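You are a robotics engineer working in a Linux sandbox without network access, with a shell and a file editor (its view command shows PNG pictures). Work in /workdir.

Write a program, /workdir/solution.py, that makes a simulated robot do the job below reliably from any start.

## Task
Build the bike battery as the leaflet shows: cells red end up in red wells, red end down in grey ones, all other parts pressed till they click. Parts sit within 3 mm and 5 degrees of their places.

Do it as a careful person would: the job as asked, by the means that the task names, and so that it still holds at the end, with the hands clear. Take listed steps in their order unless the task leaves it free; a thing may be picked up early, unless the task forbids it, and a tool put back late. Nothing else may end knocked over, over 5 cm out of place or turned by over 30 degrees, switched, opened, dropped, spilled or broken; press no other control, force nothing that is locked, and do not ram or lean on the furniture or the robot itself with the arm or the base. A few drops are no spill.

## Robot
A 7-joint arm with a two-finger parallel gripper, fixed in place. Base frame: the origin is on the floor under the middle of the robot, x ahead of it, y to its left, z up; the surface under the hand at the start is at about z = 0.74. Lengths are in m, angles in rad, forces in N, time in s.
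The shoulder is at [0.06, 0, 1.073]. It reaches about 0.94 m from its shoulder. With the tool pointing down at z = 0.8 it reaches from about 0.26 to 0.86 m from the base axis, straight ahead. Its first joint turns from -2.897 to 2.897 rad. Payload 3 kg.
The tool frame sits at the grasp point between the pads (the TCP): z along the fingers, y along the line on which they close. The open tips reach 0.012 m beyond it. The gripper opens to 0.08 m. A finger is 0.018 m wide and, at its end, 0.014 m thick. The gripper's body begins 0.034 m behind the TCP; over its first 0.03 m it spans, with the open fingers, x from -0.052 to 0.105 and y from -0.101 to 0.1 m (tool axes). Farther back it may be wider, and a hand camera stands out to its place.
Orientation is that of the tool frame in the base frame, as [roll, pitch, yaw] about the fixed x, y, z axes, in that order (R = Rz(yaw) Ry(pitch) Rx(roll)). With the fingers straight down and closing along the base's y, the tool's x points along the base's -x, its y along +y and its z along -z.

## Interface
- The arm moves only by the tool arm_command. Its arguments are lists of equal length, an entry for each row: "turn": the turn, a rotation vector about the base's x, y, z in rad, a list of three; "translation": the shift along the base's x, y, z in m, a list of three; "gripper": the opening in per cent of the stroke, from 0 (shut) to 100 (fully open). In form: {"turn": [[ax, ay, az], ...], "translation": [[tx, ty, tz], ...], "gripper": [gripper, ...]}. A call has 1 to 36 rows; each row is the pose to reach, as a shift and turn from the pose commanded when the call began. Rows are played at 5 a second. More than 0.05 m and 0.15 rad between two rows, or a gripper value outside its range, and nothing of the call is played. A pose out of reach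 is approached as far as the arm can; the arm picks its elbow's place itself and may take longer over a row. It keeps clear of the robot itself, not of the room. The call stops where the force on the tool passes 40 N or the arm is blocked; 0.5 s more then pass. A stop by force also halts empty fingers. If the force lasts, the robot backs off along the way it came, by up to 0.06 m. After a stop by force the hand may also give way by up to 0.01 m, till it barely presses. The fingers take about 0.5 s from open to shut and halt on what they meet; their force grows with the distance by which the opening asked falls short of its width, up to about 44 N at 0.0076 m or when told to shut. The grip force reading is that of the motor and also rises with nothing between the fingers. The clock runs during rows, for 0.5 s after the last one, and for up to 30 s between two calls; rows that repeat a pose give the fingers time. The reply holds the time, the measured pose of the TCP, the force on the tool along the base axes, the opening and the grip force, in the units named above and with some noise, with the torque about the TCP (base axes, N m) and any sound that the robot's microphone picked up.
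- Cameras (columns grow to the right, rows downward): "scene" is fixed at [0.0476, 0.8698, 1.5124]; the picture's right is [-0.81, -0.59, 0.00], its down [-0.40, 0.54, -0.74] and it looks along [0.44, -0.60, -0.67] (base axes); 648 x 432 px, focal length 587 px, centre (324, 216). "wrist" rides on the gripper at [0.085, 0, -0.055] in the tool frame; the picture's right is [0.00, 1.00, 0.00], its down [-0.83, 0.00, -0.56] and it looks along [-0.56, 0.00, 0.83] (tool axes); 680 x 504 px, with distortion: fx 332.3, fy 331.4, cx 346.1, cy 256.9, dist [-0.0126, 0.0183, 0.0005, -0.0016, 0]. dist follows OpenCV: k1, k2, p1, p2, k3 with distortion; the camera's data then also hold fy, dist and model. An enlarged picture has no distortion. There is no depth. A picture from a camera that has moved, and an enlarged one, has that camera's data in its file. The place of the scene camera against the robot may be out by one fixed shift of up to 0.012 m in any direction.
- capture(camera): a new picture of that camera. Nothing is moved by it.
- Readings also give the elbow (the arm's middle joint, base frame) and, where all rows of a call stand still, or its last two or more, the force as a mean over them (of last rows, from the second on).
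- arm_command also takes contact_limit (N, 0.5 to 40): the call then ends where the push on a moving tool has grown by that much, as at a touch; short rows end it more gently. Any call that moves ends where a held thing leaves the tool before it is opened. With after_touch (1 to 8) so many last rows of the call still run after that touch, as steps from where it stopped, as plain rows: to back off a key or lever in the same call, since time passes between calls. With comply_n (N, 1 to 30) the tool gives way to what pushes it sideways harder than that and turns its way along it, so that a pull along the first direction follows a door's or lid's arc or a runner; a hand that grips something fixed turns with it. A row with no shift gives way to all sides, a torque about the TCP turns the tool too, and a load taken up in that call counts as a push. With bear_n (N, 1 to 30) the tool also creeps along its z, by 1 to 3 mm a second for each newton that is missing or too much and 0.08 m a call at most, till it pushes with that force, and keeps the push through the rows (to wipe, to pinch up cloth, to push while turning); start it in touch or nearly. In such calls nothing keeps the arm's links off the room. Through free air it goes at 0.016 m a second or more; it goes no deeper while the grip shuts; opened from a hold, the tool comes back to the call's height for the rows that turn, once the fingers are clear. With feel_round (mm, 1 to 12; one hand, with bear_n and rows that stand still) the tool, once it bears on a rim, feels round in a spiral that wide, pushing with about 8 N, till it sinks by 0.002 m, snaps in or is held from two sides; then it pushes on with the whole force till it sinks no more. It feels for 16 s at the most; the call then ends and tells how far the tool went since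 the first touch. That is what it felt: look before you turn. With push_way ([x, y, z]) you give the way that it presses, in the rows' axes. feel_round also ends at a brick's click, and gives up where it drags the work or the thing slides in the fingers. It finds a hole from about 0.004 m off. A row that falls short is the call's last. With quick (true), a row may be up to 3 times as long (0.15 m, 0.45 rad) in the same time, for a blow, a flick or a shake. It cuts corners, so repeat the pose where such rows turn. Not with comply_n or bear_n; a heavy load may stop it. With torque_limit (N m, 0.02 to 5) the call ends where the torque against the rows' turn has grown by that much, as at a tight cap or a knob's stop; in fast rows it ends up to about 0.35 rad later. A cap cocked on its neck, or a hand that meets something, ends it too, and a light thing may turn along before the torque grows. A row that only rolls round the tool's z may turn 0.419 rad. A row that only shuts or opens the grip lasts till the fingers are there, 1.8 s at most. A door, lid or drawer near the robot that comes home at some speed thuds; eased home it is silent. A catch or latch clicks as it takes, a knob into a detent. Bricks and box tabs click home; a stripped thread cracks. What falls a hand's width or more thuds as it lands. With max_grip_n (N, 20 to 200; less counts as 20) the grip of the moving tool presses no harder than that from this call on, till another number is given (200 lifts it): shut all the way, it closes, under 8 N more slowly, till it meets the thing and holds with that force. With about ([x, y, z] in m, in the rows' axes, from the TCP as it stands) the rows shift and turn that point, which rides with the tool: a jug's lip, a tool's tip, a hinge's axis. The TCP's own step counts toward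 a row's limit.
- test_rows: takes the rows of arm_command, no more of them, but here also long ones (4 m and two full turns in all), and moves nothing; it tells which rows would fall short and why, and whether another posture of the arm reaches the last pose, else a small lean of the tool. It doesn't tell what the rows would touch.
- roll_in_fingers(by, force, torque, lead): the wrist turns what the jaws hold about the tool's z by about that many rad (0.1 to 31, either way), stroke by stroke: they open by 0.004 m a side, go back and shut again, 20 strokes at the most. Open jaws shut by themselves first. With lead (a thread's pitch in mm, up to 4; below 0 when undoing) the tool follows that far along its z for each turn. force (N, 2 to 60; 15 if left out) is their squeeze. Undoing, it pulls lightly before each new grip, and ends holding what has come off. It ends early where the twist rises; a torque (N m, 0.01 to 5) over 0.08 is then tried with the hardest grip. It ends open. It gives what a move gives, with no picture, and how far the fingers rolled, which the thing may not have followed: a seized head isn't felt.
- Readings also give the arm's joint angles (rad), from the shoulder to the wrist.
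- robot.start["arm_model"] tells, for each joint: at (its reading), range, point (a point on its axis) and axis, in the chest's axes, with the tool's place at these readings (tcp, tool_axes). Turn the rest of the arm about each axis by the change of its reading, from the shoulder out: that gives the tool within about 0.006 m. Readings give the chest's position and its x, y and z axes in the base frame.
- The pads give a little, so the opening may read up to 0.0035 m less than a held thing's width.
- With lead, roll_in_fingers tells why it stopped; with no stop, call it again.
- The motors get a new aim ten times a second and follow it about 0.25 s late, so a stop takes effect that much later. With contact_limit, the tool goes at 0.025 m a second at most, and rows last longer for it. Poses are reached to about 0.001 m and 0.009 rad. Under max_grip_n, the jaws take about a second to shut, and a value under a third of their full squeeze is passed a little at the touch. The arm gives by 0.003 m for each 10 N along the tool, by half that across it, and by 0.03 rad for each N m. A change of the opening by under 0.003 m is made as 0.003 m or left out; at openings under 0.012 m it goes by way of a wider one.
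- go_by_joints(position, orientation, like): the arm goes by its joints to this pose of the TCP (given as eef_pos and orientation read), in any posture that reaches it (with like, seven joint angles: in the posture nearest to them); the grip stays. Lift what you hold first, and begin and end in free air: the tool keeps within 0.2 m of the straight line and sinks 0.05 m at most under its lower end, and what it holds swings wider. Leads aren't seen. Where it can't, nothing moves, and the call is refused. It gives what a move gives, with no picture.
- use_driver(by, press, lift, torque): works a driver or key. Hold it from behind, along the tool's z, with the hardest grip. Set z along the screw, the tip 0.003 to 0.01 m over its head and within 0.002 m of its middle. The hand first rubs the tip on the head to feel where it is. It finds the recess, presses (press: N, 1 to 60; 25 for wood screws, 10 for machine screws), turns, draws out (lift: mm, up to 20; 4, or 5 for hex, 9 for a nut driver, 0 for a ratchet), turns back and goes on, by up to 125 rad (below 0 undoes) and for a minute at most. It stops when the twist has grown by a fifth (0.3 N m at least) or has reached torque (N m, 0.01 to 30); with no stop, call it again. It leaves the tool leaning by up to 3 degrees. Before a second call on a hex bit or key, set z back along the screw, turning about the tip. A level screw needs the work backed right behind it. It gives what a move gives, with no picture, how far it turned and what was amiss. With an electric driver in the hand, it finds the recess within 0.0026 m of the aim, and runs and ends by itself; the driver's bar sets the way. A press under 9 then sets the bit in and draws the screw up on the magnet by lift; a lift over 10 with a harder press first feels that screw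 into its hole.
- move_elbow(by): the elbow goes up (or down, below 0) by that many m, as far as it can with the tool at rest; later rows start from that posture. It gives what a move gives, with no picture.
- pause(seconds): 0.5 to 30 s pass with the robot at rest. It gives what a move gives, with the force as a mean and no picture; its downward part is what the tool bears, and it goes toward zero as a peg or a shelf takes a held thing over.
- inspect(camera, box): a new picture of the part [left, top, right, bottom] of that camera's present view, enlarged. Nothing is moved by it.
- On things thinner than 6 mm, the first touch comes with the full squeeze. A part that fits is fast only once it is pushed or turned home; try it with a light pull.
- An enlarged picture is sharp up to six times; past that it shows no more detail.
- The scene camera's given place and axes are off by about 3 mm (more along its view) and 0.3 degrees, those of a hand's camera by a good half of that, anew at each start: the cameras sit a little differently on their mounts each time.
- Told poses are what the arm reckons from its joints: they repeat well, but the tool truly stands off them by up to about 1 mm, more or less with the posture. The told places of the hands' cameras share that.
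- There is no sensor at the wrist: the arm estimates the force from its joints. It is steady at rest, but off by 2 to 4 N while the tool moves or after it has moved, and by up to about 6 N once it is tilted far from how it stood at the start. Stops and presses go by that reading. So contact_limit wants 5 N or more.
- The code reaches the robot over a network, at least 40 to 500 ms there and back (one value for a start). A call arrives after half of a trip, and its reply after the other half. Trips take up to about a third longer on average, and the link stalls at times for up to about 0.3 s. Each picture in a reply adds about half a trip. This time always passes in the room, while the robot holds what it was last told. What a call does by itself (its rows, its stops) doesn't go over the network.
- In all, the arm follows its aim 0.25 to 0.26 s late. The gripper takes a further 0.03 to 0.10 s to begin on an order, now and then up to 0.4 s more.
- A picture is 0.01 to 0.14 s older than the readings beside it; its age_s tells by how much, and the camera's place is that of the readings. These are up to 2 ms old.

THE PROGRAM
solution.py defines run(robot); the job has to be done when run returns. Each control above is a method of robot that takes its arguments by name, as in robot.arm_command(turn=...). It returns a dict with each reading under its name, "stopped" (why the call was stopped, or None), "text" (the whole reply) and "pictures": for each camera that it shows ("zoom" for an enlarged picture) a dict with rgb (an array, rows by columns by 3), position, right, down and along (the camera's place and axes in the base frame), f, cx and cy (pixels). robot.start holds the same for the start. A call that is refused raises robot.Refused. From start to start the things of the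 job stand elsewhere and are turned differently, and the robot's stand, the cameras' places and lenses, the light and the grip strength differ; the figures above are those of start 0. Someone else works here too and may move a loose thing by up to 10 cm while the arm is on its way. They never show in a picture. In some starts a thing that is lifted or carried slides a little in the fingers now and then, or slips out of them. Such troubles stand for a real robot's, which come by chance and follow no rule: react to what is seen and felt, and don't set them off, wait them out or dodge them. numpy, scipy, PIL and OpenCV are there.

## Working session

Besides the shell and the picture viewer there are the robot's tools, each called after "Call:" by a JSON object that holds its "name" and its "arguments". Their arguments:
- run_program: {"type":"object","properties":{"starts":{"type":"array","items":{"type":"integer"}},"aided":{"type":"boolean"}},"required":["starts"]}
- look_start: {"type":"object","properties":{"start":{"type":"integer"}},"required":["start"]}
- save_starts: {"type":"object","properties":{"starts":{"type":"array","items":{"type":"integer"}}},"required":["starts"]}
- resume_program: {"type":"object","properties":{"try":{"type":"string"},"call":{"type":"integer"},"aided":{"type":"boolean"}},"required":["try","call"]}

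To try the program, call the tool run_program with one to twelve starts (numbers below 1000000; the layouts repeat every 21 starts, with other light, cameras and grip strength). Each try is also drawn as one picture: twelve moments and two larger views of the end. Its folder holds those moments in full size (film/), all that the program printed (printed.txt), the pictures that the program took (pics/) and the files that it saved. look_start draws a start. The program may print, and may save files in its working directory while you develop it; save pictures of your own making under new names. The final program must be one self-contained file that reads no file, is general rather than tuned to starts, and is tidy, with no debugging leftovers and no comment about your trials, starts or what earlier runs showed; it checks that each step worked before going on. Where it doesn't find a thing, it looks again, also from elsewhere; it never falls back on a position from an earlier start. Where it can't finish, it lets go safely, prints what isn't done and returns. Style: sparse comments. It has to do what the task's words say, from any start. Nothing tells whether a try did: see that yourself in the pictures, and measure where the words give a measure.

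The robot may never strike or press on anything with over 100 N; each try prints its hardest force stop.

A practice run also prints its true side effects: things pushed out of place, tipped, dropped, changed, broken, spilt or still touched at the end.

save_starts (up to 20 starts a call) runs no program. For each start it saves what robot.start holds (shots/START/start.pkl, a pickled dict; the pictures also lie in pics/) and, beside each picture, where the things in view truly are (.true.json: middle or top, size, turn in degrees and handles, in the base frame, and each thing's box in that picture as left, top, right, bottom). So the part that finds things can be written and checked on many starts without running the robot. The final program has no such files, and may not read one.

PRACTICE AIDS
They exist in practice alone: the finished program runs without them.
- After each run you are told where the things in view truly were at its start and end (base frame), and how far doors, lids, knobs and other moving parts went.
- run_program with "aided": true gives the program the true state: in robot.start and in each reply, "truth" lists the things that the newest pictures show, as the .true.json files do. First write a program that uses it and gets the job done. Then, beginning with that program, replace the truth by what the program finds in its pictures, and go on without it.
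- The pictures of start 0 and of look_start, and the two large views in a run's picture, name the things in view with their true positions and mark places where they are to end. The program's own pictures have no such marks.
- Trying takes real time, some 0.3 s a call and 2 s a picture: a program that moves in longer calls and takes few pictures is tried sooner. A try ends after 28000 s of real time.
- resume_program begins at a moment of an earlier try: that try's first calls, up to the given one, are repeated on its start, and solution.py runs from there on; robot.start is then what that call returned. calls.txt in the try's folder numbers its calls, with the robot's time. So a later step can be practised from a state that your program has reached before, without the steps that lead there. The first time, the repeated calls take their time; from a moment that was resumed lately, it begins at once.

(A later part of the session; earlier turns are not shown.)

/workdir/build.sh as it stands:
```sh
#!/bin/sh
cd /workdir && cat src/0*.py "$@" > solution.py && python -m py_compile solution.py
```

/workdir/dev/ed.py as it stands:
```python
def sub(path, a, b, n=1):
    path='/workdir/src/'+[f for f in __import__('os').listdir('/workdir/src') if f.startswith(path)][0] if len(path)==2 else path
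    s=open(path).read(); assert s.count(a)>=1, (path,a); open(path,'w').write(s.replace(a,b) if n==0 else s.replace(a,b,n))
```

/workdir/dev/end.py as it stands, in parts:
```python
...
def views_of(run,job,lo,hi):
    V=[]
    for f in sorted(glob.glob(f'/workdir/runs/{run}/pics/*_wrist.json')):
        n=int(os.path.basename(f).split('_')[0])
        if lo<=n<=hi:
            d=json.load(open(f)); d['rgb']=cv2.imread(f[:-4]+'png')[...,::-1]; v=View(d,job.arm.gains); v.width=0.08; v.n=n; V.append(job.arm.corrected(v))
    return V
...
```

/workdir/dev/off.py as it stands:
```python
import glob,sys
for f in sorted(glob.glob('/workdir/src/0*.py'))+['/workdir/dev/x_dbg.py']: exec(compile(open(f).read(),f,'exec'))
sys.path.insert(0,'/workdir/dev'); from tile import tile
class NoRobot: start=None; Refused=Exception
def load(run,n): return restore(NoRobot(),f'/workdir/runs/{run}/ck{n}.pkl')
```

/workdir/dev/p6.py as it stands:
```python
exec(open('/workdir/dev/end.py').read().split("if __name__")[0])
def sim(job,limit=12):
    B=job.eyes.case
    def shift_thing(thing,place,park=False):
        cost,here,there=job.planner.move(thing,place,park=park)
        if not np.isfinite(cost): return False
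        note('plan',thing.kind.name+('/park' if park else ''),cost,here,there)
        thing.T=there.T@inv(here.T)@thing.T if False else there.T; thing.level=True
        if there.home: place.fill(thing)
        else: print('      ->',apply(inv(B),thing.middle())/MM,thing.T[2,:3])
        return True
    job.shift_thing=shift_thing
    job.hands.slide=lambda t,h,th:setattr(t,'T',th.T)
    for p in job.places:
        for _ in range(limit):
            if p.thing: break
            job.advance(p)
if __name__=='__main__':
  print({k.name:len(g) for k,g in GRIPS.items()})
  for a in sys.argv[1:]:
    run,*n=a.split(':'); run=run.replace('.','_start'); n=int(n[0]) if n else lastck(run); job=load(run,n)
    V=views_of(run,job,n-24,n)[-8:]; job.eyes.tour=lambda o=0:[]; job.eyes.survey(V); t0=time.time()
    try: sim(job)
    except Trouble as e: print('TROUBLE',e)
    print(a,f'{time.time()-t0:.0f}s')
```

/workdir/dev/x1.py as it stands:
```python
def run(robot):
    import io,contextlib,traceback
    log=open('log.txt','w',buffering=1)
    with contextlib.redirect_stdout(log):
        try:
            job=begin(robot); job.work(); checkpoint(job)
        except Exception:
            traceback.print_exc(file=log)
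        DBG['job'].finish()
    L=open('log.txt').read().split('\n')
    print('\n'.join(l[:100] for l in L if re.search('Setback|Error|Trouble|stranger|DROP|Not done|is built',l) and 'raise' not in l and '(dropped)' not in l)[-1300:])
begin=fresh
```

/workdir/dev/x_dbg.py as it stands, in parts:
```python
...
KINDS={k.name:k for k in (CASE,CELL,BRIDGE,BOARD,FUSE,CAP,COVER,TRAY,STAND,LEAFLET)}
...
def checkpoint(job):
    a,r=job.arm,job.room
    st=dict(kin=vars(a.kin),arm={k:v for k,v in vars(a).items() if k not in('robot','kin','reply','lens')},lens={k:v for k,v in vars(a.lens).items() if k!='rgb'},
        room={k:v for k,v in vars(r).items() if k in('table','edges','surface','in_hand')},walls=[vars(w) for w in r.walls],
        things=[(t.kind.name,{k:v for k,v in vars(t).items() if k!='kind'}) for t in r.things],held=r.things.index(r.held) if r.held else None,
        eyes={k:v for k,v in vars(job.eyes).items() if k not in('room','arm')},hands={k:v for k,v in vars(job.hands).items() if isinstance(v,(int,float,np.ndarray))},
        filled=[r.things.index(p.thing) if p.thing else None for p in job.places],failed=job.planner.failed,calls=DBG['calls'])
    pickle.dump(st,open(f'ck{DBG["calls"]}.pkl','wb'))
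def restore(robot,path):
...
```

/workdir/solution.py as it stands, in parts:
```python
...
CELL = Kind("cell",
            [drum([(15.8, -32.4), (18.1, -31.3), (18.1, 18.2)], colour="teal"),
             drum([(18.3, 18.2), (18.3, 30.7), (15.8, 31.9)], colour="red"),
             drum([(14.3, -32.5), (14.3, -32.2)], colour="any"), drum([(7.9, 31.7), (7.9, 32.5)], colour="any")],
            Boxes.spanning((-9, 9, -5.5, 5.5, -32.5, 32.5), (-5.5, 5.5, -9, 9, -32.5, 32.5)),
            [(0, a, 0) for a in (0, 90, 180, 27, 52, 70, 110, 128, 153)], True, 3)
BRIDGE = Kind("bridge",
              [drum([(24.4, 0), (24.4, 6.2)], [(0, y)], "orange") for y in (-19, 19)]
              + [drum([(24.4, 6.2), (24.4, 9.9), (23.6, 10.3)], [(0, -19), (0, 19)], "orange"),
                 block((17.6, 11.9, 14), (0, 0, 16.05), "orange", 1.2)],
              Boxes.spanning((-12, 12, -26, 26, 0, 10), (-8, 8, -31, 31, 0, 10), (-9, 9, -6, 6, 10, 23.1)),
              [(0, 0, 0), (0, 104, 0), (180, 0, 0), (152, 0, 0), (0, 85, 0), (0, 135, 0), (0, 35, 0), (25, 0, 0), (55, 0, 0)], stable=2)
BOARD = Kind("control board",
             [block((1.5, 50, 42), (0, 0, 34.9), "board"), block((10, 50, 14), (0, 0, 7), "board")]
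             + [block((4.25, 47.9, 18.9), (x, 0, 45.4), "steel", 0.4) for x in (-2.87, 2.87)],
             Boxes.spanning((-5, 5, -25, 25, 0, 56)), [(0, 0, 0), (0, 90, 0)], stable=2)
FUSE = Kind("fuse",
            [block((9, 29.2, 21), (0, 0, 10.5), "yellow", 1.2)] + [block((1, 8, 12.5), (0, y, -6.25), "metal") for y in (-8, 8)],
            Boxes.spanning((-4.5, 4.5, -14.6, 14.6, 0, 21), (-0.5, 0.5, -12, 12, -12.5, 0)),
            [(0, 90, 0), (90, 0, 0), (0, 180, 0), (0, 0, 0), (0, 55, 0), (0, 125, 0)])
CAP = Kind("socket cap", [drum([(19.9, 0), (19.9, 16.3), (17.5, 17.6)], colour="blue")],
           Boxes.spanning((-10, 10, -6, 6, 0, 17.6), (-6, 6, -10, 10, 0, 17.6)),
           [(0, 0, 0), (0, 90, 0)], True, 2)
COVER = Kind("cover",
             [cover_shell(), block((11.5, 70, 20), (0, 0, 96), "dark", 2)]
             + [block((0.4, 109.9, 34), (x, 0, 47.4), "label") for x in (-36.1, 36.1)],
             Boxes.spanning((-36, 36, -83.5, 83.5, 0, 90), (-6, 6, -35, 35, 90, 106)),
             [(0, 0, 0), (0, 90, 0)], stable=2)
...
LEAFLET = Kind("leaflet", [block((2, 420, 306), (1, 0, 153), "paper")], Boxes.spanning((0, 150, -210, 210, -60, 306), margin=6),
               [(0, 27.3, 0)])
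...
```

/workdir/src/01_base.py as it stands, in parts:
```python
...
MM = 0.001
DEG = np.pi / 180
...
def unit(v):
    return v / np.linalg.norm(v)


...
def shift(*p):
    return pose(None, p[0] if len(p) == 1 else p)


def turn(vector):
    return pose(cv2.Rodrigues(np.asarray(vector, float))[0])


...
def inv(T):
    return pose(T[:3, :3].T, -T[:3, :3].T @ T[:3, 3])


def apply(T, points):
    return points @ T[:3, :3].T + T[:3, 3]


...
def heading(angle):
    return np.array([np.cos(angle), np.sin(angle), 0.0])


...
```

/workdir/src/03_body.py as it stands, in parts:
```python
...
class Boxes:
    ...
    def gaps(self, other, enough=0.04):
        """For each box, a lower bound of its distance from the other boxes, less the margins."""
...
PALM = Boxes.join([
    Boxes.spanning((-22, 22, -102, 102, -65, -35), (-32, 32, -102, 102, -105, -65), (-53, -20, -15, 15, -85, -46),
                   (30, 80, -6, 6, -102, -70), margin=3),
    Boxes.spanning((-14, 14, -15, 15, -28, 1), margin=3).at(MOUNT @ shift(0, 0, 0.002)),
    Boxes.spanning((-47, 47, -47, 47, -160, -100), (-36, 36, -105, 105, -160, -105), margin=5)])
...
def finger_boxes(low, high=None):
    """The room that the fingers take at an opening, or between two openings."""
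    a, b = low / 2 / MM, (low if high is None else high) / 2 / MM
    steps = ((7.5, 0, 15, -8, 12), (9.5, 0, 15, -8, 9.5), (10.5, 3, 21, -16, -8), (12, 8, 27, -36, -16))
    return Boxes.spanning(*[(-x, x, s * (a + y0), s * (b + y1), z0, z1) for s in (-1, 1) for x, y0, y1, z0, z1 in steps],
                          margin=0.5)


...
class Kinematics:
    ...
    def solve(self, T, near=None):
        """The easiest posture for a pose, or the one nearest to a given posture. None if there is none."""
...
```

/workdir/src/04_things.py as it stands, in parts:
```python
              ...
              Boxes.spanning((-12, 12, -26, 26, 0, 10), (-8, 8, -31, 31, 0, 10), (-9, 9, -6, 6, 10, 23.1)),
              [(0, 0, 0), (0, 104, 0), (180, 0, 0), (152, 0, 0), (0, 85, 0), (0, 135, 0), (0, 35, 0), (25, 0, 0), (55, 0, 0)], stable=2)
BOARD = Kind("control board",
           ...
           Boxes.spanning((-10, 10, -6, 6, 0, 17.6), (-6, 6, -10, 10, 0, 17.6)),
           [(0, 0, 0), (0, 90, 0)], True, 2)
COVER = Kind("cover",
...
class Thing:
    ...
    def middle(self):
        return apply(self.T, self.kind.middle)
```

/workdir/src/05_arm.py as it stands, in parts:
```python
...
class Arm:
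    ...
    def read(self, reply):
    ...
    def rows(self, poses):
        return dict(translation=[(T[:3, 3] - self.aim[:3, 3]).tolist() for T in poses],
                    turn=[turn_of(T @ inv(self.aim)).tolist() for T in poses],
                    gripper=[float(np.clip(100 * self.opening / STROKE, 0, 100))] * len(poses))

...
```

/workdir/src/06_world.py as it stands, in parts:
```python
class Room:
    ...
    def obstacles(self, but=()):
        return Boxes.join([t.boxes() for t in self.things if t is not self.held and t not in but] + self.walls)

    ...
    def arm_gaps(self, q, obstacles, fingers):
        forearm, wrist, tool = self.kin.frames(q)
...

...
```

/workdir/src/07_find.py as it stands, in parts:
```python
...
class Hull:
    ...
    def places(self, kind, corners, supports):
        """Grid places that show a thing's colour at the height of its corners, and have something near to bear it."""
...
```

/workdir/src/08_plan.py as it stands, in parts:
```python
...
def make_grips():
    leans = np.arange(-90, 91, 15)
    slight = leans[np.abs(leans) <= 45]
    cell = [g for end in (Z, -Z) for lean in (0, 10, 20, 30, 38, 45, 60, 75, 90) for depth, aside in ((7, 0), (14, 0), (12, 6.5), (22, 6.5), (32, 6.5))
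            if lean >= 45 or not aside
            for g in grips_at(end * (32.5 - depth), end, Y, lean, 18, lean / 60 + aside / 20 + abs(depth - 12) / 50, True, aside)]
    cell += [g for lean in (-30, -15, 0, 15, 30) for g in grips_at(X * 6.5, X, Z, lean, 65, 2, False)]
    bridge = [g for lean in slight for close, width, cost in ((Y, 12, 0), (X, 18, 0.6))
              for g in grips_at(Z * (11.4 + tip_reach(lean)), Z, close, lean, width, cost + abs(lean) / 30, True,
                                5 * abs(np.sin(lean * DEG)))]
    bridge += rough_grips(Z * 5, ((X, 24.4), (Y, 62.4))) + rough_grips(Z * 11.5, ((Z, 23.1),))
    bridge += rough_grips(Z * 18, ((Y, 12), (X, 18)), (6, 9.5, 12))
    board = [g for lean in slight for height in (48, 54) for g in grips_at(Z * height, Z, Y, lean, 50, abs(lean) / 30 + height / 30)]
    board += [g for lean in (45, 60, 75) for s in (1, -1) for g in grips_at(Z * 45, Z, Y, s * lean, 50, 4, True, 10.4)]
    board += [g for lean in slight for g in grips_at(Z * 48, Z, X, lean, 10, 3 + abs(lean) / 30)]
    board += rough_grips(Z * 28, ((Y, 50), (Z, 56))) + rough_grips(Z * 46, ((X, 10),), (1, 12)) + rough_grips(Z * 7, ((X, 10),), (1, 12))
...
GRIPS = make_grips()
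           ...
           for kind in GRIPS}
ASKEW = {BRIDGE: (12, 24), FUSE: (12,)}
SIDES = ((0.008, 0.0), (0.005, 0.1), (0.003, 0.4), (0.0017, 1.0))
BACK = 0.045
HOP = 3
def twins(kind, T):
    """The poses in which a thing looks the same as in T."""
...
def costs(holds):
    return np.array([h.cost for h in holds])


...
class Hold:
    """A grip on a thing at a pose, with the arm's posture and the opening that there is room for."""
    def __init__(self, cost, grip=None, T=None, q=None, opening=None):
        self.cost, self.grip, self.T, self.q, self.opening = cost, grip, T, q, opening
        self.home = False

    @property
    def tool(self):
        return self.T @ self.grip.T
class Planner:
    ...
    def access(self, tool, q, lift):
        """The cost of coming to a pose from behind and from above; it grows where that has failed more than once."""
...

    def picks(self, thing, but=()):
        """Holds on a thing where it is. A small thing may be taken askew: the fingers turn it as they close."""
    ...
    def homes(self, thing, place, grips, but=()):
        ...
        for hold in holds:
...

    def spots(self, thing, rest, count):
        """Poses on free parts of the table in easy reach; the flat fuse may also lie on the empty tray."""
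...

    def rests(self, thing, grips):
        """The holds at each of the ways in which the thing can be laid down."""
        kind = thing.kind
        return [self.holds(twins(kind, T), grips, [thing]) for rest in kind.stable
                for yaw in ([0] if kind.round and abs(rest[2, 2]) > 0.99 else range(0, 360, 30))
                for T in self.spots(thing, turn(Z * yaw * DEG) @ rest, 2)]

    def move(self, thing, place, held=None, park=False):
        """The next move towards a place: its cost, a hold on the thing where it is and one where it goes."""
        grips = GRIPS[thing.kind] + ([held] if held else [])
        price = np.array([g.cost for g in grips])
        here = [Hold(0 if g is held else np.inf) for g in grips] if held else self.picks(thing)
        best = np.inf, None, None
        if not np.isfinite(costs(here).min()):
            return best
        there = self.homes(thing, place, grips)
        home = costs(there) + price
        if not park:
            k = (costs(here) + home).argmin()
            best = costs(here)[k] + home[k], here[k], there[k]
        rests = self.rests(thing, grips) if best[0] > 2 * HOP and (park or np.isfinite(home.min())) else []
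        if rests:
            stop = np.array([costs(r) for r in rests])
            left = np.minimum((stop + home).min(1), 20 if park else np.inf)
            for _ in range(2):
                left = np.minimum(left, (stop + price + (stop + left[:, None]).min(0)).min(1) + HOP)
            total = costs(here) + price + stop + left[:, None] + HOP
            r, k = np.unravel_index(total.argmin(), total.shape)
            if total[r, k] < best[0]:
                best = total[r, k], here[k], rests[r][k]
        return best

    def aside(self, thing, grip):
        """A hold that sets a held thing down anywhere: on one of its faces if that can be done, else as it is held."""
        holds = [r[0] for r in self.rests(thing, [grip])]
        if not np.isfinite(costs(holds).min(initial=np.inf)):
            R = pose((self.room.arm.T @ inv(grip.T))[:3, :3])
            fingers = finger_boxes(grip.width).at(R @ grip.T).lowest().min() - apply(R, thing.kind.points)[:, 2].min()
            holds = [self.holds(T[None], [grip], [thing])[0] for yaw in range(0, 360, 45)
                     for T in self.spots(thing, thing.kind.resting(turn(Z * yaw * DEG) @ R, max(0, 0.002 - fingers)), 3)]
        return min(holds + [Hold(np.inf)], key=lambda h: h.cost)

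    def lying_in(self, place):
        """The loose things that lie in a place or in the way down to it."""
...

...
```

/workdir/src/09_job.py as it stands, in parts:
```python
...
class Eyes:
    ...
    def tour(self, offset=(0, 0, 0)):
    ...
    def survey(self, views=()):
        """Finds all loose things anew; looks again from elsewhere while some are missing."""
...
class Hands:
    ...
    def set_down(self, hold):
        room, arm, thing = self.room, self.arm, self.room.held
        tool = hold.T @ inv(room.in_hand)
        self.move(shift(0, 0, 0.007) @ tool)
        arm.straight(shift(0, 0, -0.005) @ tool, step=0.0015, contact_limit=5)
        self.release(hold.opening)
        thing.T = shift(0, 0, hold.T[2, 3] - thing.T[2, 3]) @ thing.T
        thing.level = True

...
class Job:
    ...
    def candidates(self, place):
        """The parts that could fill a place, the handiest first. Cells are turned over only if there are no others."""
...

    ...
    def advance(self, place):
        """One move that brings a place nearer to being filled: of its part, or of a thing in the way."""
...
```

View /workdir/v/a.png

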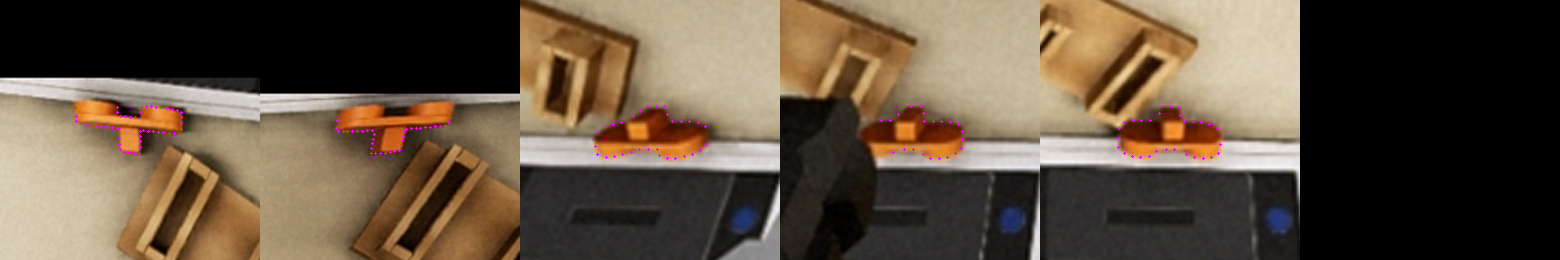

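```bash
cd /workdir && export OMP_NUM_THREADS=1 OPENBLAS_NUM_THREADS=1 && cat > dev/p7.py <<'E'
exec(open('/workdir/dev/off.py').read())
job=load('019_start19',607); r=job.room; B=job.eyes.case
t=[t for t in r.things if t.kind is BRIDGE and not t.placed][0]
print(t.middle(), np.linalg.norm((t.middle()-r.kin.shoulder)[:2]))
obs=r.obstacles([t]); rows=[]
for T in twins(BRIDGE,t.T):
  for g in GRIPS[BRIDGE]:
    tool=T@g.T
    if tool[2,2]>0.05: continue
    f=r.gaps(finger_boxes(g.width,g.width+0.0034),tool,obs)[0]; p=r.gaps(PALM,tool,obs)[0]; q=r.kin.solve(tool)
    a=r.arm_gaps(q,obs,None)[0] if q is not None else -1
    rows.append((min(f,p),g.width/MM,f/MM,p/MM,a/MM,np.degrees(np.arccos(-tool[2,2]))))
rows.sort(reverse=True); print(np.array(rows[:25]))
print(np.array([x for x in rows if x[4]>-999][:10]))
E
python dev/p7.py
```

```text
[0.74 0.07 0.75] 0.6845414586398917
[[  0.    62.4    4.7   10.44  40.    15.44]
 [  0.    62.4    4.7   10.44  40.    15.44]
 [  0.    62.4    4.55   8.75  40.    15.44]
 [  0.    62.4    4.55   8.75  40.    15.44]
 [  0.    62.4    2.89   6.37  40.    15.44]
 [  0.    62.4    2.89   6.37  40.    15.44]
 [ -0.    62.4   -0.51   2.98  40.    15.44]
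 [ -0.    62.4   -0.51   2.98  40.    15.44]
 [ -0.    62.4   -0.64   1.48 -15.76  37.94]
 [ -0.    62.4   -0.64   1.48 -15.76  37.94]
 [ -0.    12.    -0.64  19.99  40.    15.44]
 [ -0.    12.    -0.64  19.99  40.    15.44]
 [ -0.    62.4   -0.95  -0.49 -15.76  37.94]
 [ -0.    62.4   -0.95  -0.49 -15.76  37.94]
 [ -0.    12.    -2.28  18.3   40.    15.44]
 [ -0.    12.    -2.28  18.3   40.    15.44]
 [ -0.    62.4   -0.95  -3.25 -15.59  37.94]
 [ -0.    62.4   -0.95  -3.25 -15.59  37.94]
 [ -0.    12.    -3.29  15.92  40.    15.44]
 [ -0.    12.    -3.29  15.92  40.    15.44]
 [ -0.    12.    -3.33   2.37  40.    37.94]
 [ -0.    12.    -3.33   2.37  40.    37.94]
 [ -0.    62.4   -0.64  -4.29 -15.7   37.94]
 [ -0.    62.4   -0.64  -4.29 -15.7   37.94]
 [ -0.    12.    -4.64  -3.3   40.    37.94]]
[[  0.    62.4    4.7   10.44  40.    15.44]
 [  0.    62.4    4.7   10.44  40.    15.44]
 [  0.    62.4    4.55   8.75  40.    15.44]
 [  0.    62.4    4.55   8.75  40.    15.44]
 [  0.    62.4    2.89   6.37  40.    15.44]
 [  0.    62.4    2.89   6.37  40.    15.44]
 [ -0.    62.4   -0.51   2.98  40.    15.44]
 [ -0.    62.4   -0.51   2.98  40.    15.44]
 [ -0.    62.4   -0.64   1.48 -15.76  37.94]
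 [ -0.    62.4   -0.64   1.48 -15.76  37.94]]
```

```bash
cd /workdir && export OMP_NUM_THREADS=1 OPENBLAS_NUM_THREADS=1 && cat >> dev/p7.py <<'E'
P=job.planner
print(np.sort(costs(P.picks(t)))[:5])
pl=[p for p in job.places if p.thing is None]; print([p.name for p in pl], [x.kind.name for x in P.lying_in(pl[0])])
print(np.sort(costs(P.homes(t,pl[0],GRIPS[BRIDGE])))[:5])
for T in twins(BRIDGE,t.T):
  for g in GRIPS[BRIDGE]:
    tool=T@g.T
    if tool[2,2]<0 and r.gaps(finger_boxes(g.width,g.width+0.0034),tool,obs)[0]>0 and r.gaps(PALM,tool,obs)[0]>0:
        print([round(r.gaps(PALM,m,obs)[0]/MM,1) for m in (tool@shift(0,0,-BACK),shift(0,0,.025)@tool,shift(0,0,.05)@tool)], r.gaps(finger_boxes(g.width,g.width+0.0034),tool@shift(0,0,-0.02),obs)/MM,P.access(tool,r.kin.solve(tool),0.05))
L=[x for x in r.things if x.kind is LEAFLET][0]; print(inv(B)@L.T)
E
python dev/p7.py | tail -14
```

```text
 [ -0.    62.4   -0.64   1.48 -15.76  37.94]]
[0.04 0.04 0.1  0.1  0.24]
['a bridge', 'the control board', 'the fuse', 'the socket cap', 'the cover'] []
[0.   0.   0.03 0.03 0.05]
[np.float64(36.9), np.float64(17.8), np.float64(29.3)] [5.66] 0
[np.float64(39.3), np.float64(20.2), np.float64(31.7)] [7.56] 0
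[np.float64(40.0), np.float64(21.9), np.float64(33.4)] [8.1] 0
[np.float64(36.9), np.float64(17.8), np.float64(29.3)] [5.66] 0
[np.float64(39.3), np.float64(20.2), np.float64(31.7)] [7.56] 0
[np.float64(40.0), np.float64(21.9), np.float64(33.4)] [8.1] 0
[[ 0.89  0.02  0.46  0.27]
 [-0.02  1.   -0.01  0.02]
 [-0.46  0.    0.89  0.  ]
 [ 0.    0.    0.    1.  ]]
```

```bash
cd /workdir && export OMP_NUM_THREADS=1 OPENBLAS_NUM_THREADS=1 && cat > dev/p8.py <<'E'
exec(open('/workdir/dev/p6.py').read().split("if __name__=='__main__':\n  print")[0])
job=load('019_start19',607); r=job.room; B=job.eyes.case; P=job.planner
t=[t for t in r.things if t.kind is BRIDGE and not t.placed][0]; pl=[p for p in job.places if p.thing is None][0]
print(P.move(t,pl)[0])
V=views_of('019_start19',job,607-24,607)[-8:]; job.eyes.tour=lambda o=0:[]; job.eyes.survey(V)
t=[t for t in r.things if t.kind is BRIDGE and not t.placed][0]
print(apply(inv(B),t.middle())/MM,t.T[2,:3],np.sort(costs(P.picks(t)))[:5],P.move(t,pl)[0])
L=[x for x in r.things if x.kind is LEAFLET][0]; print(inv(B)@L.T)
for x in r.things:
    if not x.placed: print(x.kind.name,apply(inv(B),x.middle())/MM,x.T[2,:3])
E
python dev/p8.py
```

```text
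inf
[251.15 -65.46  12.2 ] [-1. -0.  0.] [0.06 0.06 0.08 0.08 0.79] inf
[[ 0.89  0.03  0.46  0.27]
 [-0.03  1.   -0.01  0.02]
 [-0.46  0.    0.89  0.  ]
 [ 0.    0.    0.    1.  ]]
case [  0.   -11.86  25.  ] [0. 0. 1.]
leaflet [344.86  20.04 136.42] [-0.46  0.    0.89]
cover [252.21 327.7   36.3 ] [-1.  0.  0.]
tray [  7.62 289.05  12.  ] [0. 0. 1.]
board stand [ 187.64 -119.21   11.  ] [0. 0. 1.]
bridge [251.15 -65.46  12.2 ] [-1. -0.  0.]
fuse [ 192.45 -418.85    4.5 ] [-1.  0.  0.]
socket cap [ 202.07 -341.17    8.8 ] [0. 0. 1.]
control board [ 167.1  -256.58    5.  ] [-1.  0.  0.]
```

```bash
cd /workdir && export OMP_NUM_THREADS=1 OPENBLAS_NUM_THREADS=1 && cat > dev/p8.py <<'E'
exec(open('/workdir/dev/off.py').read())
job=load('019_start19',607); r=job.room; B=job.eyes.case; P=job.planner
t=[t for t in r.things if t.kind is BRIDGE and not t.placed][0]; pl=[p for p in job.places if p.thing is None][0]
G=GRIPS[BRIDGE]; here=costs(P.picks(t)); home=costs(P.homes(t,pl,G)); R=P.rests(t,G); stop=np.array([costs(x) for x in R])
print(stop.shape, np.isfinite(stop).sum(1))
f=lambda k:(k,G[k].width/MM,(G[k].T[:3,3]/MM).round(1).tolist(),G[k].T[:3,2].round(2).tolist())
for k in np.flatnonzero(np.isfinite(here)): print('here',f(k),np.isfinite(stop[:24,k]).sum(),np.isfinite(stop[24:,k]).sum())
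both=np.isfinite(stop[:24]).any(0)&np.isfinite(stop[24:]).any(0)
print(both.sum()); print(t.T[2,:3],BRIDGE.rests[1][2,:3])
E
python dev/p8.py
```

```text
(48, 604) [ 88  88  88  88  88  88  88  88  88  88  88  88  88  88  88  88  88  88  88  88  88  88  88  88 112 112 112 112 112 112 112 112 112 108 112 108 112 108 112 112 112 112 112 112 112 112 108 108]
here (np.int64(190), 62.4, [6.0, 0.0, 5.0], [-1.0, -0.0, -0.0]) 0 24
here (np.int64(192), 62.4, [9.5, 0.0, 5.0], [-1.0, -0.0, -0.0]) 0 24
here (np.int64(194), 62.4, [12.0, 0.0, 5.0], [-1.0, -0.0, -0.0]) 0 24
here (np.int64(255), 62.4, [-6.0, 0.0, 5.0], [1.0, -0.0, 0.0]) 0 24
here (np.int64(257), 62.4, [-9.5, 0.0, 5.0], [1.0, -0.0, 0.0]) 0 24
here (np.int64(259), 62.4, [-12.0, 0.0, 5.0], [1.0, -0.0, 0.0]) 0 24
0
[-0.96 -0.   -0.27] [-0.97  0.   -0.24]
```

```bash
cd /workdir && grep -h -A6 "DROP found bridge" runs/019_start1[789]/log.txt | grep -E "DROP|PLAN" | cut -c1-150; echo; grep -E "PLAN (a bridge|again)|Setback" runs/018_start7/log.txt runs/017_start{3,7,10}/log.txt | cut -c1-170 | grep -v "t0o8>t0o8 home=True"
```

```text
DROP found bridge [ 12. -99.  32.] tilt 44 level False 0.71
[389] t=667 PLAN a bridge 1.2 w12 t44o8>t0o8 home=True from [ 12.22 -91.36  23.73]
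DROP found bridge [-19. -90.  35.] tilt 18 level False 0.64
[422] t=740 PLAN a bridge 0.2 w12 t18o5>t0o8 home=True from [-19.03 -86.98  23.57]
DROP found bridge [  -6. -104.   40.] tilt 2 level False 0.47
[318] t=451 PLAN a bridge 0.3 w12 t2o8>t0o8 home=True from [  -6.04 -103.94   28.53]
DROP found bridge [ 92. -36.  12.] tilt 0 level True 0.86
[376] t=556 PLAN a bridge 4.1 w18 t15o8>t15o8 home=False from [ 91.72 -36.17   0.  ]
DROP found bridge [ -98. -454.   12.] tilt 0 level True 0.69
[416] t=648 PLAN a bridge 0.0 w12 t0o8>t0o8 home=True from [ -98.1  -454.43    0.  ]
DROP found bridge [119. -97.  12.] tilt 0 level True 0.95
[394] t=641 PLAN a bridge 2.8 w12 t15o8>t15o8 home=True from [119.41 -97.33   0.  ]
DROP found bridge [252. -66.  10.] tilt 110 level False 0.60
[425] t=707 PLAN a bridge 0.1 w12 t0o8>t0o8 home=True from [ -96.28 -403.94    0.  ]

runs/018_start7/log.txt:[251] t=361 PLAN a bridge 0.6 w12 t15o8>t15o8 home=True from [176.87 -25.45   0.  ]
runs/018_start7/log.txt:Setback: the arm was stopped on its way (stopped in row 4: the held thing left the tool; the commanded pose is now the measured one).
runs/018_start7/log.txt:[385] t=547 PLAN a bridge 8.3 w23 t14o8>t0o8 home=False from [ 184.26 -116.92   14.58]
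runs/018_start7/log.txt:[403] t=586 PLAN a bridge 2.8 w12 t45o8>t45o8 home=True from [-116.56 -406.36   12.2 ]
runs/018_start7/log.txt:[412] t=599 PLAN again 2.2 w12 t58o8>t58o8 home=True from [ 0.  52.  73.2]
runs/018_start7/log.txt:[534] t=788 PLAN again 0.0 w12 t1o8>t1o8 home=True from [  0.  -12.   13.6]
runs/017_start3/log.txt:Setback: the arm was stopped on its way (stopped in row 12: the held thing left the tool; the commanded pose is now the measured one).
runs/017_start3/log.txt:Setback: the cell slipped out of the fingers.
runs/017_start3/log.txt:[406] t=595 PLAN again 0.0 w12 t1o8>t1o8 home=True from [ 0.  26.  73.2]
runs/017_start3/log.txt:Setback: the arm was stopped on its way (stopped in row 5: the held thing left the tool; the commanded pose is now the measured one).
runs/017_start3/log.txt:[493] t=716 PLAN again 0.1 w50 t1o8>t1o8 home=True from [  0. -79.  14.]
runs/017_start7/log.txt:Setback: the arm was stopped on its way (stopped in row 8: the held thing left the tool; the commanded pose is now the measured one).
runs/017_start7/log.txt:[333] t=524 PLAN a bridge 2.8 w12 t45o8>t45o8 home=True from [-130.81 -196.18    0.  ]
runs/017_start7/log.txt:Setback: the arm was stopped on its way (stopped in row 5: the held thing left the tool; the commanded pose is now the measured one).
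runs/017_start7/log.txt:[412] t=633 PLAN a bridge 0.7 w12 t15o8>t15o8 home=True from [  34.74 -362.02    0.  ]
runs/017_start7/log.txt:[439] t=666 PLAN a bridge 0.6 w12 t15o8>t15o8 home=True from [-120.73 -463.83    0.  ]
runs/017_start7/log.txt:Setback: the fuse is not where it was.
runs/017_start7/log.txt:Setback: the fuse was not found.
runs/017_start7/log.txt:Setback: the fuse was not found.
runs/017_start10/log.txt:Setback: the cell slipped out of the fingers.
runs/017_start10/log.txt:Setback: the arm was stopped on its way (stopped in row 14: the held thing left the tool; the commanded pose is now the measured one).
```

```bash
cd /workdir && export OMP_NUM_THREADS=1 OPENBLAS_NUM_THREADS=1 && cat > /tmp/e.py <<'E'
exec(open('/workdir/dev/ed.py').read())
sub('08','''        self.home = False

''','''        self.home = False
        self.fall = np.eye(4)

''')
sub('08','''    def rests(self, thing, grips):
        """The holds at each of the ways in which the thing can be laid down."""
        kind = thing.kind
        return [self.holds(twins(kind, T), grips, [thing]) for rest in kind.stable
                for yaw in ([0] if kind.round and abs(rest[2, 2]) > 0.99 else range(0, 360, 30))
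                for T in self.spots(thing, turn(Z * yaw * DEG) @ rest, 2)]
''','''    def rests(self, thing):
        """Poses in which the thing can be laid down."""
        return [T for rest in thing.kind.stable
                for yaw in ([0] if thing.kind.round and abs(rest[2, 2]) > 0.99 else range(0, 360, 30))
                for T in self.spots(thing, turn(Z * yaw * DEG) @ rest, 2)]

    def tipped(self, thing, T, grips):
        """Holds that let go of a thing while it stands on an edge, from where it drops into the pose T."""
        kind, points = thing.kind, apply(T, thing.kind.points)
        low = points[points[:, 2] < points[:, 2].min() + 0.002]
        axes = [unit(axis * (1, 1, 0)) for axis in T[:3, :3].T if abs(axis[2]) < 0.5]
        if kind.round:
            axes = [heading(a * DEG) for a in range(0, 180, 30)] if abs(T[2, 2]) > 0.99 else axes[:1]
        found = []
        for axis in axes + [-a for a in axes]:
            edge = low[(low @ np.cross(axis, Z)).argmax()]
            tip = shift(edge) @ turn(axis * TIPS[kind] * DEG) @ shift(-edge)
            tip = shift(0, 0, edge[2] - apply(tip, points)[:, 2].min()) @ tip
            found.append(self.holds(twins(kind, tip @ T), grips, [thing]))
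            for hold in found[-1]:
                hold.cost, hold.fall = hold.cost + 2, inv(tip)
        return [min(holds, key=lambda h: h.cost) for holds in zip(*found)]
''')
sub('08','''        rests = self.rests(thing, grips) if best[0] > 2 * HOP and (park or np.isfinite(home.min())) else []
        if rests:
            stop = np.array([costs(r) for r in rests])
            left = np.minimum((stop + home).min(1), 20 if park else np.inf)
            for _ in range(2):
                left = np.minimum(left, (stop + price + (stop + left[:, None]).min(0)).min(1) + HOP)
            total = costs(here) + price + stop + left[:, None] + HOP
            r, k = np.unravel_index(total.argmin(), total.shape)
            if total[r, k] < best[0]:
                best = total[r, k], here[k], rests[r][k]
        return best
''','''        rests = self.rests(thing) if best[0] > 2 * HOP and (park or np.isfinite(home.min())) else []
        if not rests:
            return best
        holds = [self.holds(twins(thing.kind, T), grips, [thing]) for T in rests]
        up = np.array([costs(h) for h in holds])
        for tip in (False, True):
            if tip:
                holds = [[min(pair, key=lambda h: h.cost) for pair in zip(plain, self.tipped(thing, T, grips))]
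                         for plain, T in zip(holds, rests)]
            down = np.array([costs(h) for h in holds])
            left = np.minimum((up + home).min(1), 20 if park else np.inf)
            for _ in range(3):
                left = np.minimum(left, (up + price + (down + left[:, None]).min(0)).min(1) + HOP)
            total = costs(here) + price + down + left[:, None] + HOP
            r, k = np.unravel_index(total.argmin(), total.shape)
            if total[r, k] < best[0]:
                best = total[r, k], here[k], holds[r][k]
            if np.isfinite(best[0]) or thing.kind not in TIPS:
                break
        return best
''')
sub('08','''holds = [r[0] for r in self.rests(thing, [grip])]''','''holds = [self.holds(twins(thing.kind, T), [grip], [thing])[0] for T in self.rests(thing)]''')
sub('08','''ASKEW = {''','''TIPS = {BRIDGE: 32, FUSE: 25, CAP: 25}
ASKEW = {''')
sub('08','''    bridge = [g for lean in slight for close''','''    bridge = [g for lean in leans[np.abs(leans) <= 60] for close''')
sub('09','''        thing.T = shift(0, 0, hold.T[2, 3] - thing.T[2, 3]) @ thing.T
''','''        thing.T = hold.fall @ shift(0, 0, hold.T[2, 3] - thing.T[2, 3]) @ thing.T
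''')
E
python /tmp/e.py && sed -i 's/thing.T=there.T@inv(here.T)@thing.T if False else there.T;/thing.T=there.fall@there.T; print("      tipped",round(apart(there.fall,np.eye(4))[1]\/DEG)) if there.fall[2,2]<0.99 else 0;/' dev/p6.py && python dev/p6.py 019.19:607
cat > dev/p9.py <<'E'
exec(open('/workdir/dev/p6.py').read().split("if __name__=='__main__':\n  print")[0])
# every rest of every small kind, lying on a free spot, with the job at that part's step
run=sys.argv[1]; cks=sorted(int(re.findall(r'ck(\d+)',f)[0]) for f in glob.glob(f'/workdir/runs/{run}/ck*.pkl'))
for name in sys.argv[2:]:
    kind=[k for n,k in KINDS.items() if name in n][0]
    for c in cks:
        job=load(run,c); todo=[p for p in job.places if p.thing is None]
        if todo and todo[0].kind is kind and sum(p.kind is kind for p in todo)==1: break
    for i,rest in enumerate(kind.rests):
        if kind is BRIDGE and i>3 or kind is FUSE and i>2 or kind is BOARD and i>3: continue
        job=load(run,c); pl=[p for p in job.places if p.thing is None][0]; job.places=[pl]
        t=[t for t in job.room.things if t.kind is kind and not t.placed][0]
        t.T=job.planner.spots(t,turn(Z*(i+1)*1.3)@rest,3)[-1 if kind is not FUSE else 2]; t.level=True
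        print('==',kind.name,rest[2,:3]); t0=time.time()
        try: sim(job,6)
        except Trouble as e: print('TROUBLE',e)
        print(f'   {time.time()-t0:.0f}s',flush=True)
E
(python dev/p9.py 018_start12 bridge > /tmp/a.txt 2>&1 & python dev/p9.py 018_start12 fuse control > /tmp/b.txt 2>&1; wait); cat /tmp/a.txt /tmp/b.txt | grep -v -- '->' | cut -c1-90
```

```text
{'cell': 130, 'bridge': 612, 'control board': 390, 'fuse': 466, 'socket cap': 284, 'cover': 128}
[607] t=0 PLAN bridge 7.7 w62 t22o8>t36o8 home=False from [262.66 -66.05  12.2 ]
      tipped 32
      -> [  -8.1  -337.8    11.53] [-0.  0.  1.]
[607] t=0 PLAN bridge 0.0 w12 t0o8>t0o8 home=True from [  -8.1 -337.8    0. ]
[607] t=0 PLAN control board 4.6 w50 t15o8>t75o8 home=True from [ 140.96 -246.68    5.  ]
[607] t=0 PLAN fuse 2.0 w29 t23o8>t67o8 home=True from [ 188.75 -416.75    4.5 ]
[607] t=0 PLAN socket cap 1.2 w20 t23o8>t23o8 home=True from [ 202.07 -341.17    0.  ]
[607] t=0 PLAN drag 5.3 w34 t20o2>t20o2 home=False from [268.96 277.41  36.3 ]
[607] t=0 PLAN cover 9.7 w3 t35o8>t35o8 home=False from [251.61 287.36  36.3 ]
      -> [  16.98 -362.72   36.3 ] [1. 0. 0.]
[607] t=0 PLAN cover 4.4 w70 t45o5>t45o5 home=False from [  43.34 -316.74   36.3 ]
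      -> [  17.45 -512.72   53.  ] [0. 0. 1.]
[607] t=0 PLAN cover 0.0 w12 t0o8>t0o8 home=True from [  17.45 -512.72    0.  ]
019.19:607 173s
== bridge [0. 0. 1.]
[353] t=0 PLAN bridge 0.0 w12 t0o8>t0o8 home=True from [  41.77 -412.28    0.  ]
   2s
== bridge [-0.97  0.   -0.24]
[353] t=0 PLAN bridge 8.2 w12 t37o8>t35o8 home=False from [  51.32 -443.06   14.23]
      tipped 32
[353] t=0 PLAN bridge 0.0 w12 t0o8>t0o8 home=True from [ -83.11 -312.14    0.  ]
   96s
== bridge [ 0.  0. -1.]
[353] t=0 PLAN bridge 13.9 w62 t45o8>t31o8 home=False from [  41.74 -437.28   23.05]
[353] t=0 PLAN bridge 7.9 w12 t37o8>t35o8 home=False from [  11.14 -446.93   14.23]
      tipped 32
[353] t=0 PLAN bridge 0.0 w12 t0o8>t0o8 home=True from [-108.37 -537.11    0.  ]
   182s
== bridge [ 0.    0.47 -0.88]
TROUBLE no way was found to put a bridge in its place
   95s
== fuse [-1.  0.  0.]
[404] t=0 PLAN fuse 1.9 w29 t23o8>t67o8 home=True from [  15.63 -416.35    4.5 ]
   1s
== fuse [0. 1. 0.]
[404] t=0 PLAN fuse 9.4 w34 t22o8>t42o8 home=False from [  14.58 -415.9    14.6 ]
      tipped 25
[404] t=0 PLAN fuse 1.8 w29 t23o8>t67o8 home=True from [-133.22 -407.83    4.5 ]
   65s
== fuse [-0.  0. -1.]
[404] t=0 PLAN fuse 9.6 w29 t45o8>t20o8 home=False from [  16.77 -412.26   21.  ]
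      tipped 25
[404] t=0 PLAN fuse 1.8 w29 t23o8>t67o8 home=True from [  13.09 -410.13    4.5 ]
   67s
== control board [0. 0. 1.]
[380] t=0 PLAN control board 2.3 w50 t0o8>t0o8 home=True from [-133.46 -612.08    0.  ]
   1s
== control board [-1.  0.  0.]
[380] t=0 PLAN control board 4.6 w50 t15o8>t75o8 home=True from [ -84.44 -551.55    5.  ]
   1s
== control board [0. 1. 0.]
[380] t=0 PLAN control board 7.9 w10 t23o8>t68o8 home=False from [-114.06 -457.4    25.  ]
[380] t=0 PLAN control board 2.3 w50 t0o8>t0o8 home=True from [-133.26 -437.08    0.  ]
   14s
== control board [-0.  0. -1.]
TROUBLE no way was found to put the control board in its place
   16s
```

```bash
cd /workdir && export OMP_NUM_THREADS=1 OPENBLAS_NUM_THREADS=1 && cat > /tmp/e.py <<'E'
exec(open('/workdir/dev/ed.py').read())
s=open('/workdir/src/08_plan.py').read()
a=s.index('    def tipped('); b=s.index('    def move(')
s=s[:a]+'''    def tipped(self, thing, T, grips):
        """Holds that let go of a thing while it stands on an edge, from where it drops into the pose T."""
        kind, points = thing.kind, apply(T, thing.kind.points)
        low = points[points[:, 2] < points[:, 2].min() + MM]
        axes = [unit(axis * (1, 1, 0)) for axis in T[:3, :3].T if abs(axis[2]) < 0.5]
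        if kind.round:
            axes = [heading(a * DEG) for a in range(0, 180, 30)] if abs(T[2, 2]) > 0.99 else axes[:1]
        found = [[Hold(np.inf)] * len(grips)]
        for axis in axes + [-a for a in axes]:
            edge = low[(low @ np.cross(axis, Z)).argmax()]
            arm = edge - apply(T, kind.middle)
            angle = min(np.arctan2(arm @ np.cross(axis, Z), -arm[2]) - 12 * DEG, 32 * DEG)
            if angle > 15 * DEG:
                tip = shift(edge) @ turn(axis * angle) @ shift(-edge)
                tip = shift(0, 0, edge[2] - apply(tip, points)[:, 2].min()) @ tip
                found.append(self.holds(twins(kind, tip @ T), grips, [thing]))
                for hold in found[-1]:
                    hold.cost, hold.fall = hold.cost + 2, inv(tip)
        return [min(holds, key=lambda h: h.cost) for holds in zip(*found)]

'''+s[b:]
open('/workdir/src/08_plan.py','w').write(s)
sub('08','''            if tip:
                holds = [[min(pair, key=lambda h: h.cost) for pair in zip(plain, self.tipped(thing, T, grips))]
                         for plain, T in zip(holds, rests)]
''','''            useful = np.flatnonzero(np.isfinite(np.vstack([costs(here), up])).any(0))
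            for row, T in zip(holds, rests if tip else ()):
                for k, hold in zip(useful, self.tipped(thing, T, [grips[k] for k in useful])):
                    row[k] = min(row[k], hold, key=lambda h: h.cost)
''')
sub('08','or thing.kind not in TIPS:','or thing.kind in (CELL, COVER):')
sub('08','''TIPS = {BRIDGE: 32, FUSE: 25, CAP: 25}
''','')
sub('04','(25, 0, 0), (55, 0, 0)], stable=2)','(25, 0, 0), (55, 0, 0)], stable=3)')
sub('04','[(0, 0, 0), (0, 90, 0)], True, 2)','[(0, 0, 0), (0, 90, 0), (0, 180, 0)], True, 2)')
E
python /tmp/e.py; cat dev/x3.py; ls runs/018_start12/ck*; grep PLAN runs/018_start12/log.txt | tail -5
(python dev/p9.py 018_start12 bridge > /tmp/a.txt 2>&1 & python dev/p9.py 018_start12 cap control > /tmp/b.txt 2>&1; wait); cat /tmp/a.txt /tmp/b.txt | grep -v -- '->' | cut -c1-90
```

```text
def run(robot):
    job=restore(robot,'/workdir/runs/011_start0/ck401.pkl')
    arm=job.arm
    place=job.steps[5][0]
    thing=job.candidates(place)[0]
    cost,here,there=job.planner.move(thing,place)
    job.hands.reach(thing,here)
    tool=here.tool
    arm.straight(tool,step=0.01); arm.settle(tool)
    for w in (0.024,0.02,0.016,0.0):
        arm.set_opening(w,3); print(w,arm.width,arm.reply['gripper_force'],arm.reply['text'][-100:])
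        arm.zoom(apply(thing.T,CAP.points))
    arm.straight(shift(0,0,0.04)@arm.aim,step=0.01); print(arm.width)
    arm.zoom(apply(shift(0,0,0.04)@thing.T,CAP.points))
runs/018_start12/ck102.pkl
runs/018_start12/ck123.pkl
runs/018_start12/ck145.pkl
runs/018_start12/ck166.pkl
runs/018_start12/ck189.pkl
runs/018_start12/ck211.pkl
runs/018_start12/ck231.pkl
runs/018_start12/ck250.pkl
runs/018_start12/ck274.pkl
runs/018_start12/ck301.pkl
runs/018_start12/ck327.pkl
runs/018_start12/ck353.pkl
runs/018_start12/ck37.pkl
runs/018_start12/ck380.pkl
runs/018_start12/ck404.pkl
runs/018_start12/ck431.pkl
runs/018_start12/ck456.pkl
runs/018_start12/ck476.pkl
runs/018_start12/ck495.pkl
runs/018_start12/ck522.pkl
runs/018_start12/ck58.pkl
runs/018_start12/ck80.pkl
[404] t=656 PLAN the fuse 3.4 w29 t40o8>t50o8 home=True from [-154.27 -157.31    4.5 ]
[431] t=709 PLAN the socket cap 1.2 w20 t23o8>t23o8 home=True from [ 189.26 -207.21    0.  ]
[456] t=747 PLAN the cover 10.8 w3 t35o8>t35o8 home=False from [217.5  269.35  36.3 ]
[476] t=792 PLAN the cover 5.5 w70 t45o5>t45o5 home=False from [  -5.9  -365.98   36.3 ]
[495] t=840 PLAN the cover 1.1 w12 t15o8>t15o8 home=True from [ -33.42 -438.04    0.  ]
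== bridge [0. 0. 1.]
[353] t=0 PLAN bridge 0.0 w12 t0o8>t0o8 home=True from [  41.77 -412.28    0.  ]
   2s
== bridge [-0.97  0.   -0.24]
[353] t=0 PLAN bridge 8.2 w12 t37o8>t35o8 home=False from [  51.32 -443.06   14.23]
      tipped 32
[353] t=0 PLAN bridge 0.0 w12 t0o8>t0o8 home=True from [ -83.11 -312.14    0.  ]
   85s
== bridge [ 0.  0. -1.]
[353] t=0 PLAN bridge 13.9 w62 t45o8>t31o8 home=False from [  41.74 -437.28   23.05]
[353] t=0 PLAN bridge 7.9 w12 t37o8>t35o8 home=False from [  11.14 -446.93   14.23]
      tipped 32
[353] t=0 PLAN bridge 0.0 w12 t0o8>t0o8 home=True from [-108.37 -537.11    0.  ]
   164s
== bridge [ 0.    0.47 -0.88]
[353] t=0 PLAN bridge 19.0 w24 t6o8>t22o8 home=False from [  46.56 -409.76   23.55]
[353] t=0 PLAN bridge 13.9 w62 t45o8>t31o8 home=False from [ -83.11 -312.14   23.05]
[353] t=0 PLAN bridge 7.9 w12 t37o8>t35o8 home=False from [ -92.98 -467.72   14.23]
      tipped 32
[353] t=0 PLAN bridge 0.0 w12 t0o8>t0o8 home=True from [ -83.11 -312.14   -0.  ]
   275s
== socket cap [0. 0. 1.]
[431] t=0 PLAN socket cap 1.2 w20 t23o8>t23o8 home=True from [-108.26 -437.11    0.  ]
   2s
== socket cap [-1.  0.  0.]
[431] t=0 PLAN socket cap 8.7 w20 t23o8>t35o8 home=False from [-100.72 -441.66    9.95]
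      tipped 32
[431] t=0 PLAN socket cap 1.2 w20 t23o8>t23o8 home=True from [-108.26 -437.11   -0.  ]
   44s
== socket cap [-0.  0. -1.]
[431] t=0 PLAN socket cap 16.3 w20 t23o8>t42o8 home=False from [-108.26 -437.11   17.6 ]
      tipped 25
[431] t=0 PLAN socket cap 8.7 w20 t22o8>t35o8 home=False from [-100.64 -441.52    9.95]
      tipped 32
[431] t=0 PLAN socket cap 1.2 w20 t23o8>t23o8 home=True from [-108.26 -437.11   -0.  ]
   86s
== control board [0. 0. 1.]
[380] t=0 PLAN control board 2.3 w50 t0o8>t0o8 home=True from [-133.46 -612.08    0.  ]
   1s
== control board [-1.  0.  0.]
[380] t=0 PLAN control board 4.6 w50 t15o8>t75o8 home=True from [ -84.44 -551.55    5.  ]
   1s
== control board [0. 1. 0.]
[380] t=0 PLAN control board 7.9 w10 t23o8>t68o8 home=False from [-114.06 -457.4    25.  ]
[380] t=0 PLAN control board 2.3 w50 t0o8>t0o8 home=True from [-133.26 -437.08    0.  ]
   14s
== control board [-0.  0. -1.]
[380] t=0 PLAN control board 11.8 w50 t45o8>t13o8 home=False from [-108.26 -437.11   55.9 
      tipped 32
[380] t=0 PLAN control board 4.5 w50 t45o8>t45o8 home=True from [-122.2  -412.89    5.  ]
   39s
```

```bash
cd /workdir && cat > dev/x6.py <<'E'
def begin(robot):
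    job=restore(robot,'/workdir/runs/018_start12/ck431.pkl')
    place=[p for p in job.places if p.kind is CAP][0]
    cap=job.candidates(place)[0]
    cap.T=cap.T@shift(0,0,0.0176)@turn(X*np.pi)
    for i in range(2):
        job.advance(place)
        print('DROP hop',apply(inv(job.eyes.case),cap.middle())/MM,cap.T[2,:3])
        job.eyes.tour(); checkpoint(job)
    cap.T=cap.T@shift(0,0,0.0176)@turn(X*np.pi)
    job.places=job.places[:-1]
    return job
E
./build.sh dev/x_dbg.py dev/x1.py dev/x6.py
```

```text
(no output)
```

Call:
{"name": "resume_program", "arguments": {"try": "018_start12", "call": 431}}

```text
start 12: the program ran to its end; ended at 1039 s after 130 calls; force stops 0; side effects: none; picture: runs/020_start12/film.png
truly, at the start (base frame, m): battery cell middle [0.454, 0.485, 0.772], turned 81.0 degrees; battery cell middle [0.662, 0.484, 0.772], turned -68.0 degrees; battery cell middle [0.528, 0.376, 0.776], turned -13.0 degrees; battery cell middle [0.576, 0.379, 0.776], turned 24.0 degrees; battery cell middle [0.431, 0.234, 0.772], turned -139.0 degrees; battery cell middle [0.579, 0.331, 0.776], turned 98.0 degrees; battery cell middle [0.533, 0.28, 0.776], turned 135.0 degrees; battery cell middle [0.581, 0.283, 0.776], turned 172.0 degrees; battery cell middle [0.401, 0.086, 0.772], turned 73.0 degrees; battery cell middle [0.584, 0.235, 0.776], turned -114.0 degrees; cell bridge middle [0.441, -0.276, 0.751], turned 74.0 degrees; cell bridge middle [0.699, 0.083, 0.751], turned -46.0 degrees; cell bridge middle [0.416, 0.012, 0.751], turned -131.0 degrees; cell bridge middle [0.653, -0.3, 0.751], turned -101.0 degrees; cell bridge middle [0.439, -0.38, 0.751], turned 134.0 degrees; control board middle [0.632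, -0.151, 0.776], turned -80.0 degrees
truly, at the end (base frame, m): battery cell middle [0.521, 0.094, 0.786], turned -147.0 degrees; battery cell middle [0.559, 0.068, 0.786], turned 34.0 degrees; battery cell middle [0.521, 0.068, 0.786], turned 45.0 degrees; battery cell middle [0.559, 0.094, 0.786], turned 102.0 degrees; battery cell middle [0.56, 0.042, 0.786], turned 94.0 degrees; battery cell middle [0.522, 0.042, 0.786], turned 50.0 degrees; battery cell middle [0.521, -0.01, 0.786], turned -117.0 degrees; cell bridge middle [0.54, 0.042, 0.825], turned -90.0 degrees; cell bridge middle [0.54, 0.016, 0.825], turned 90.0 degrees; cell bridge middle [0.541, -0.01, 0.825], turned 90.0 degrees; cell bridge middle [0.54, 0.068, 0.825], turned 90.0 degrees; cell bridge middle [0.54, 0.094, 0.825], turned -90.0 degrees; control board middle [0.541, -0.037, 0.782], turned 90.0 degrees; socket cap middle [0.54, 0.133, 0.763], turned 176.0 degrees; battery hood middle [0.794, 0.349, 0.776], turned 135.0 degrees; battery base middle [0.54, 0.03, 0.762], turned -90.0 degrees
DROP hop [  42.07 -412.17    9.76] [ 1.  0. -0.]
DROP hop [-108.35 -412.34    8.79] [-0. -0.  1.]
The battery is built.
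```

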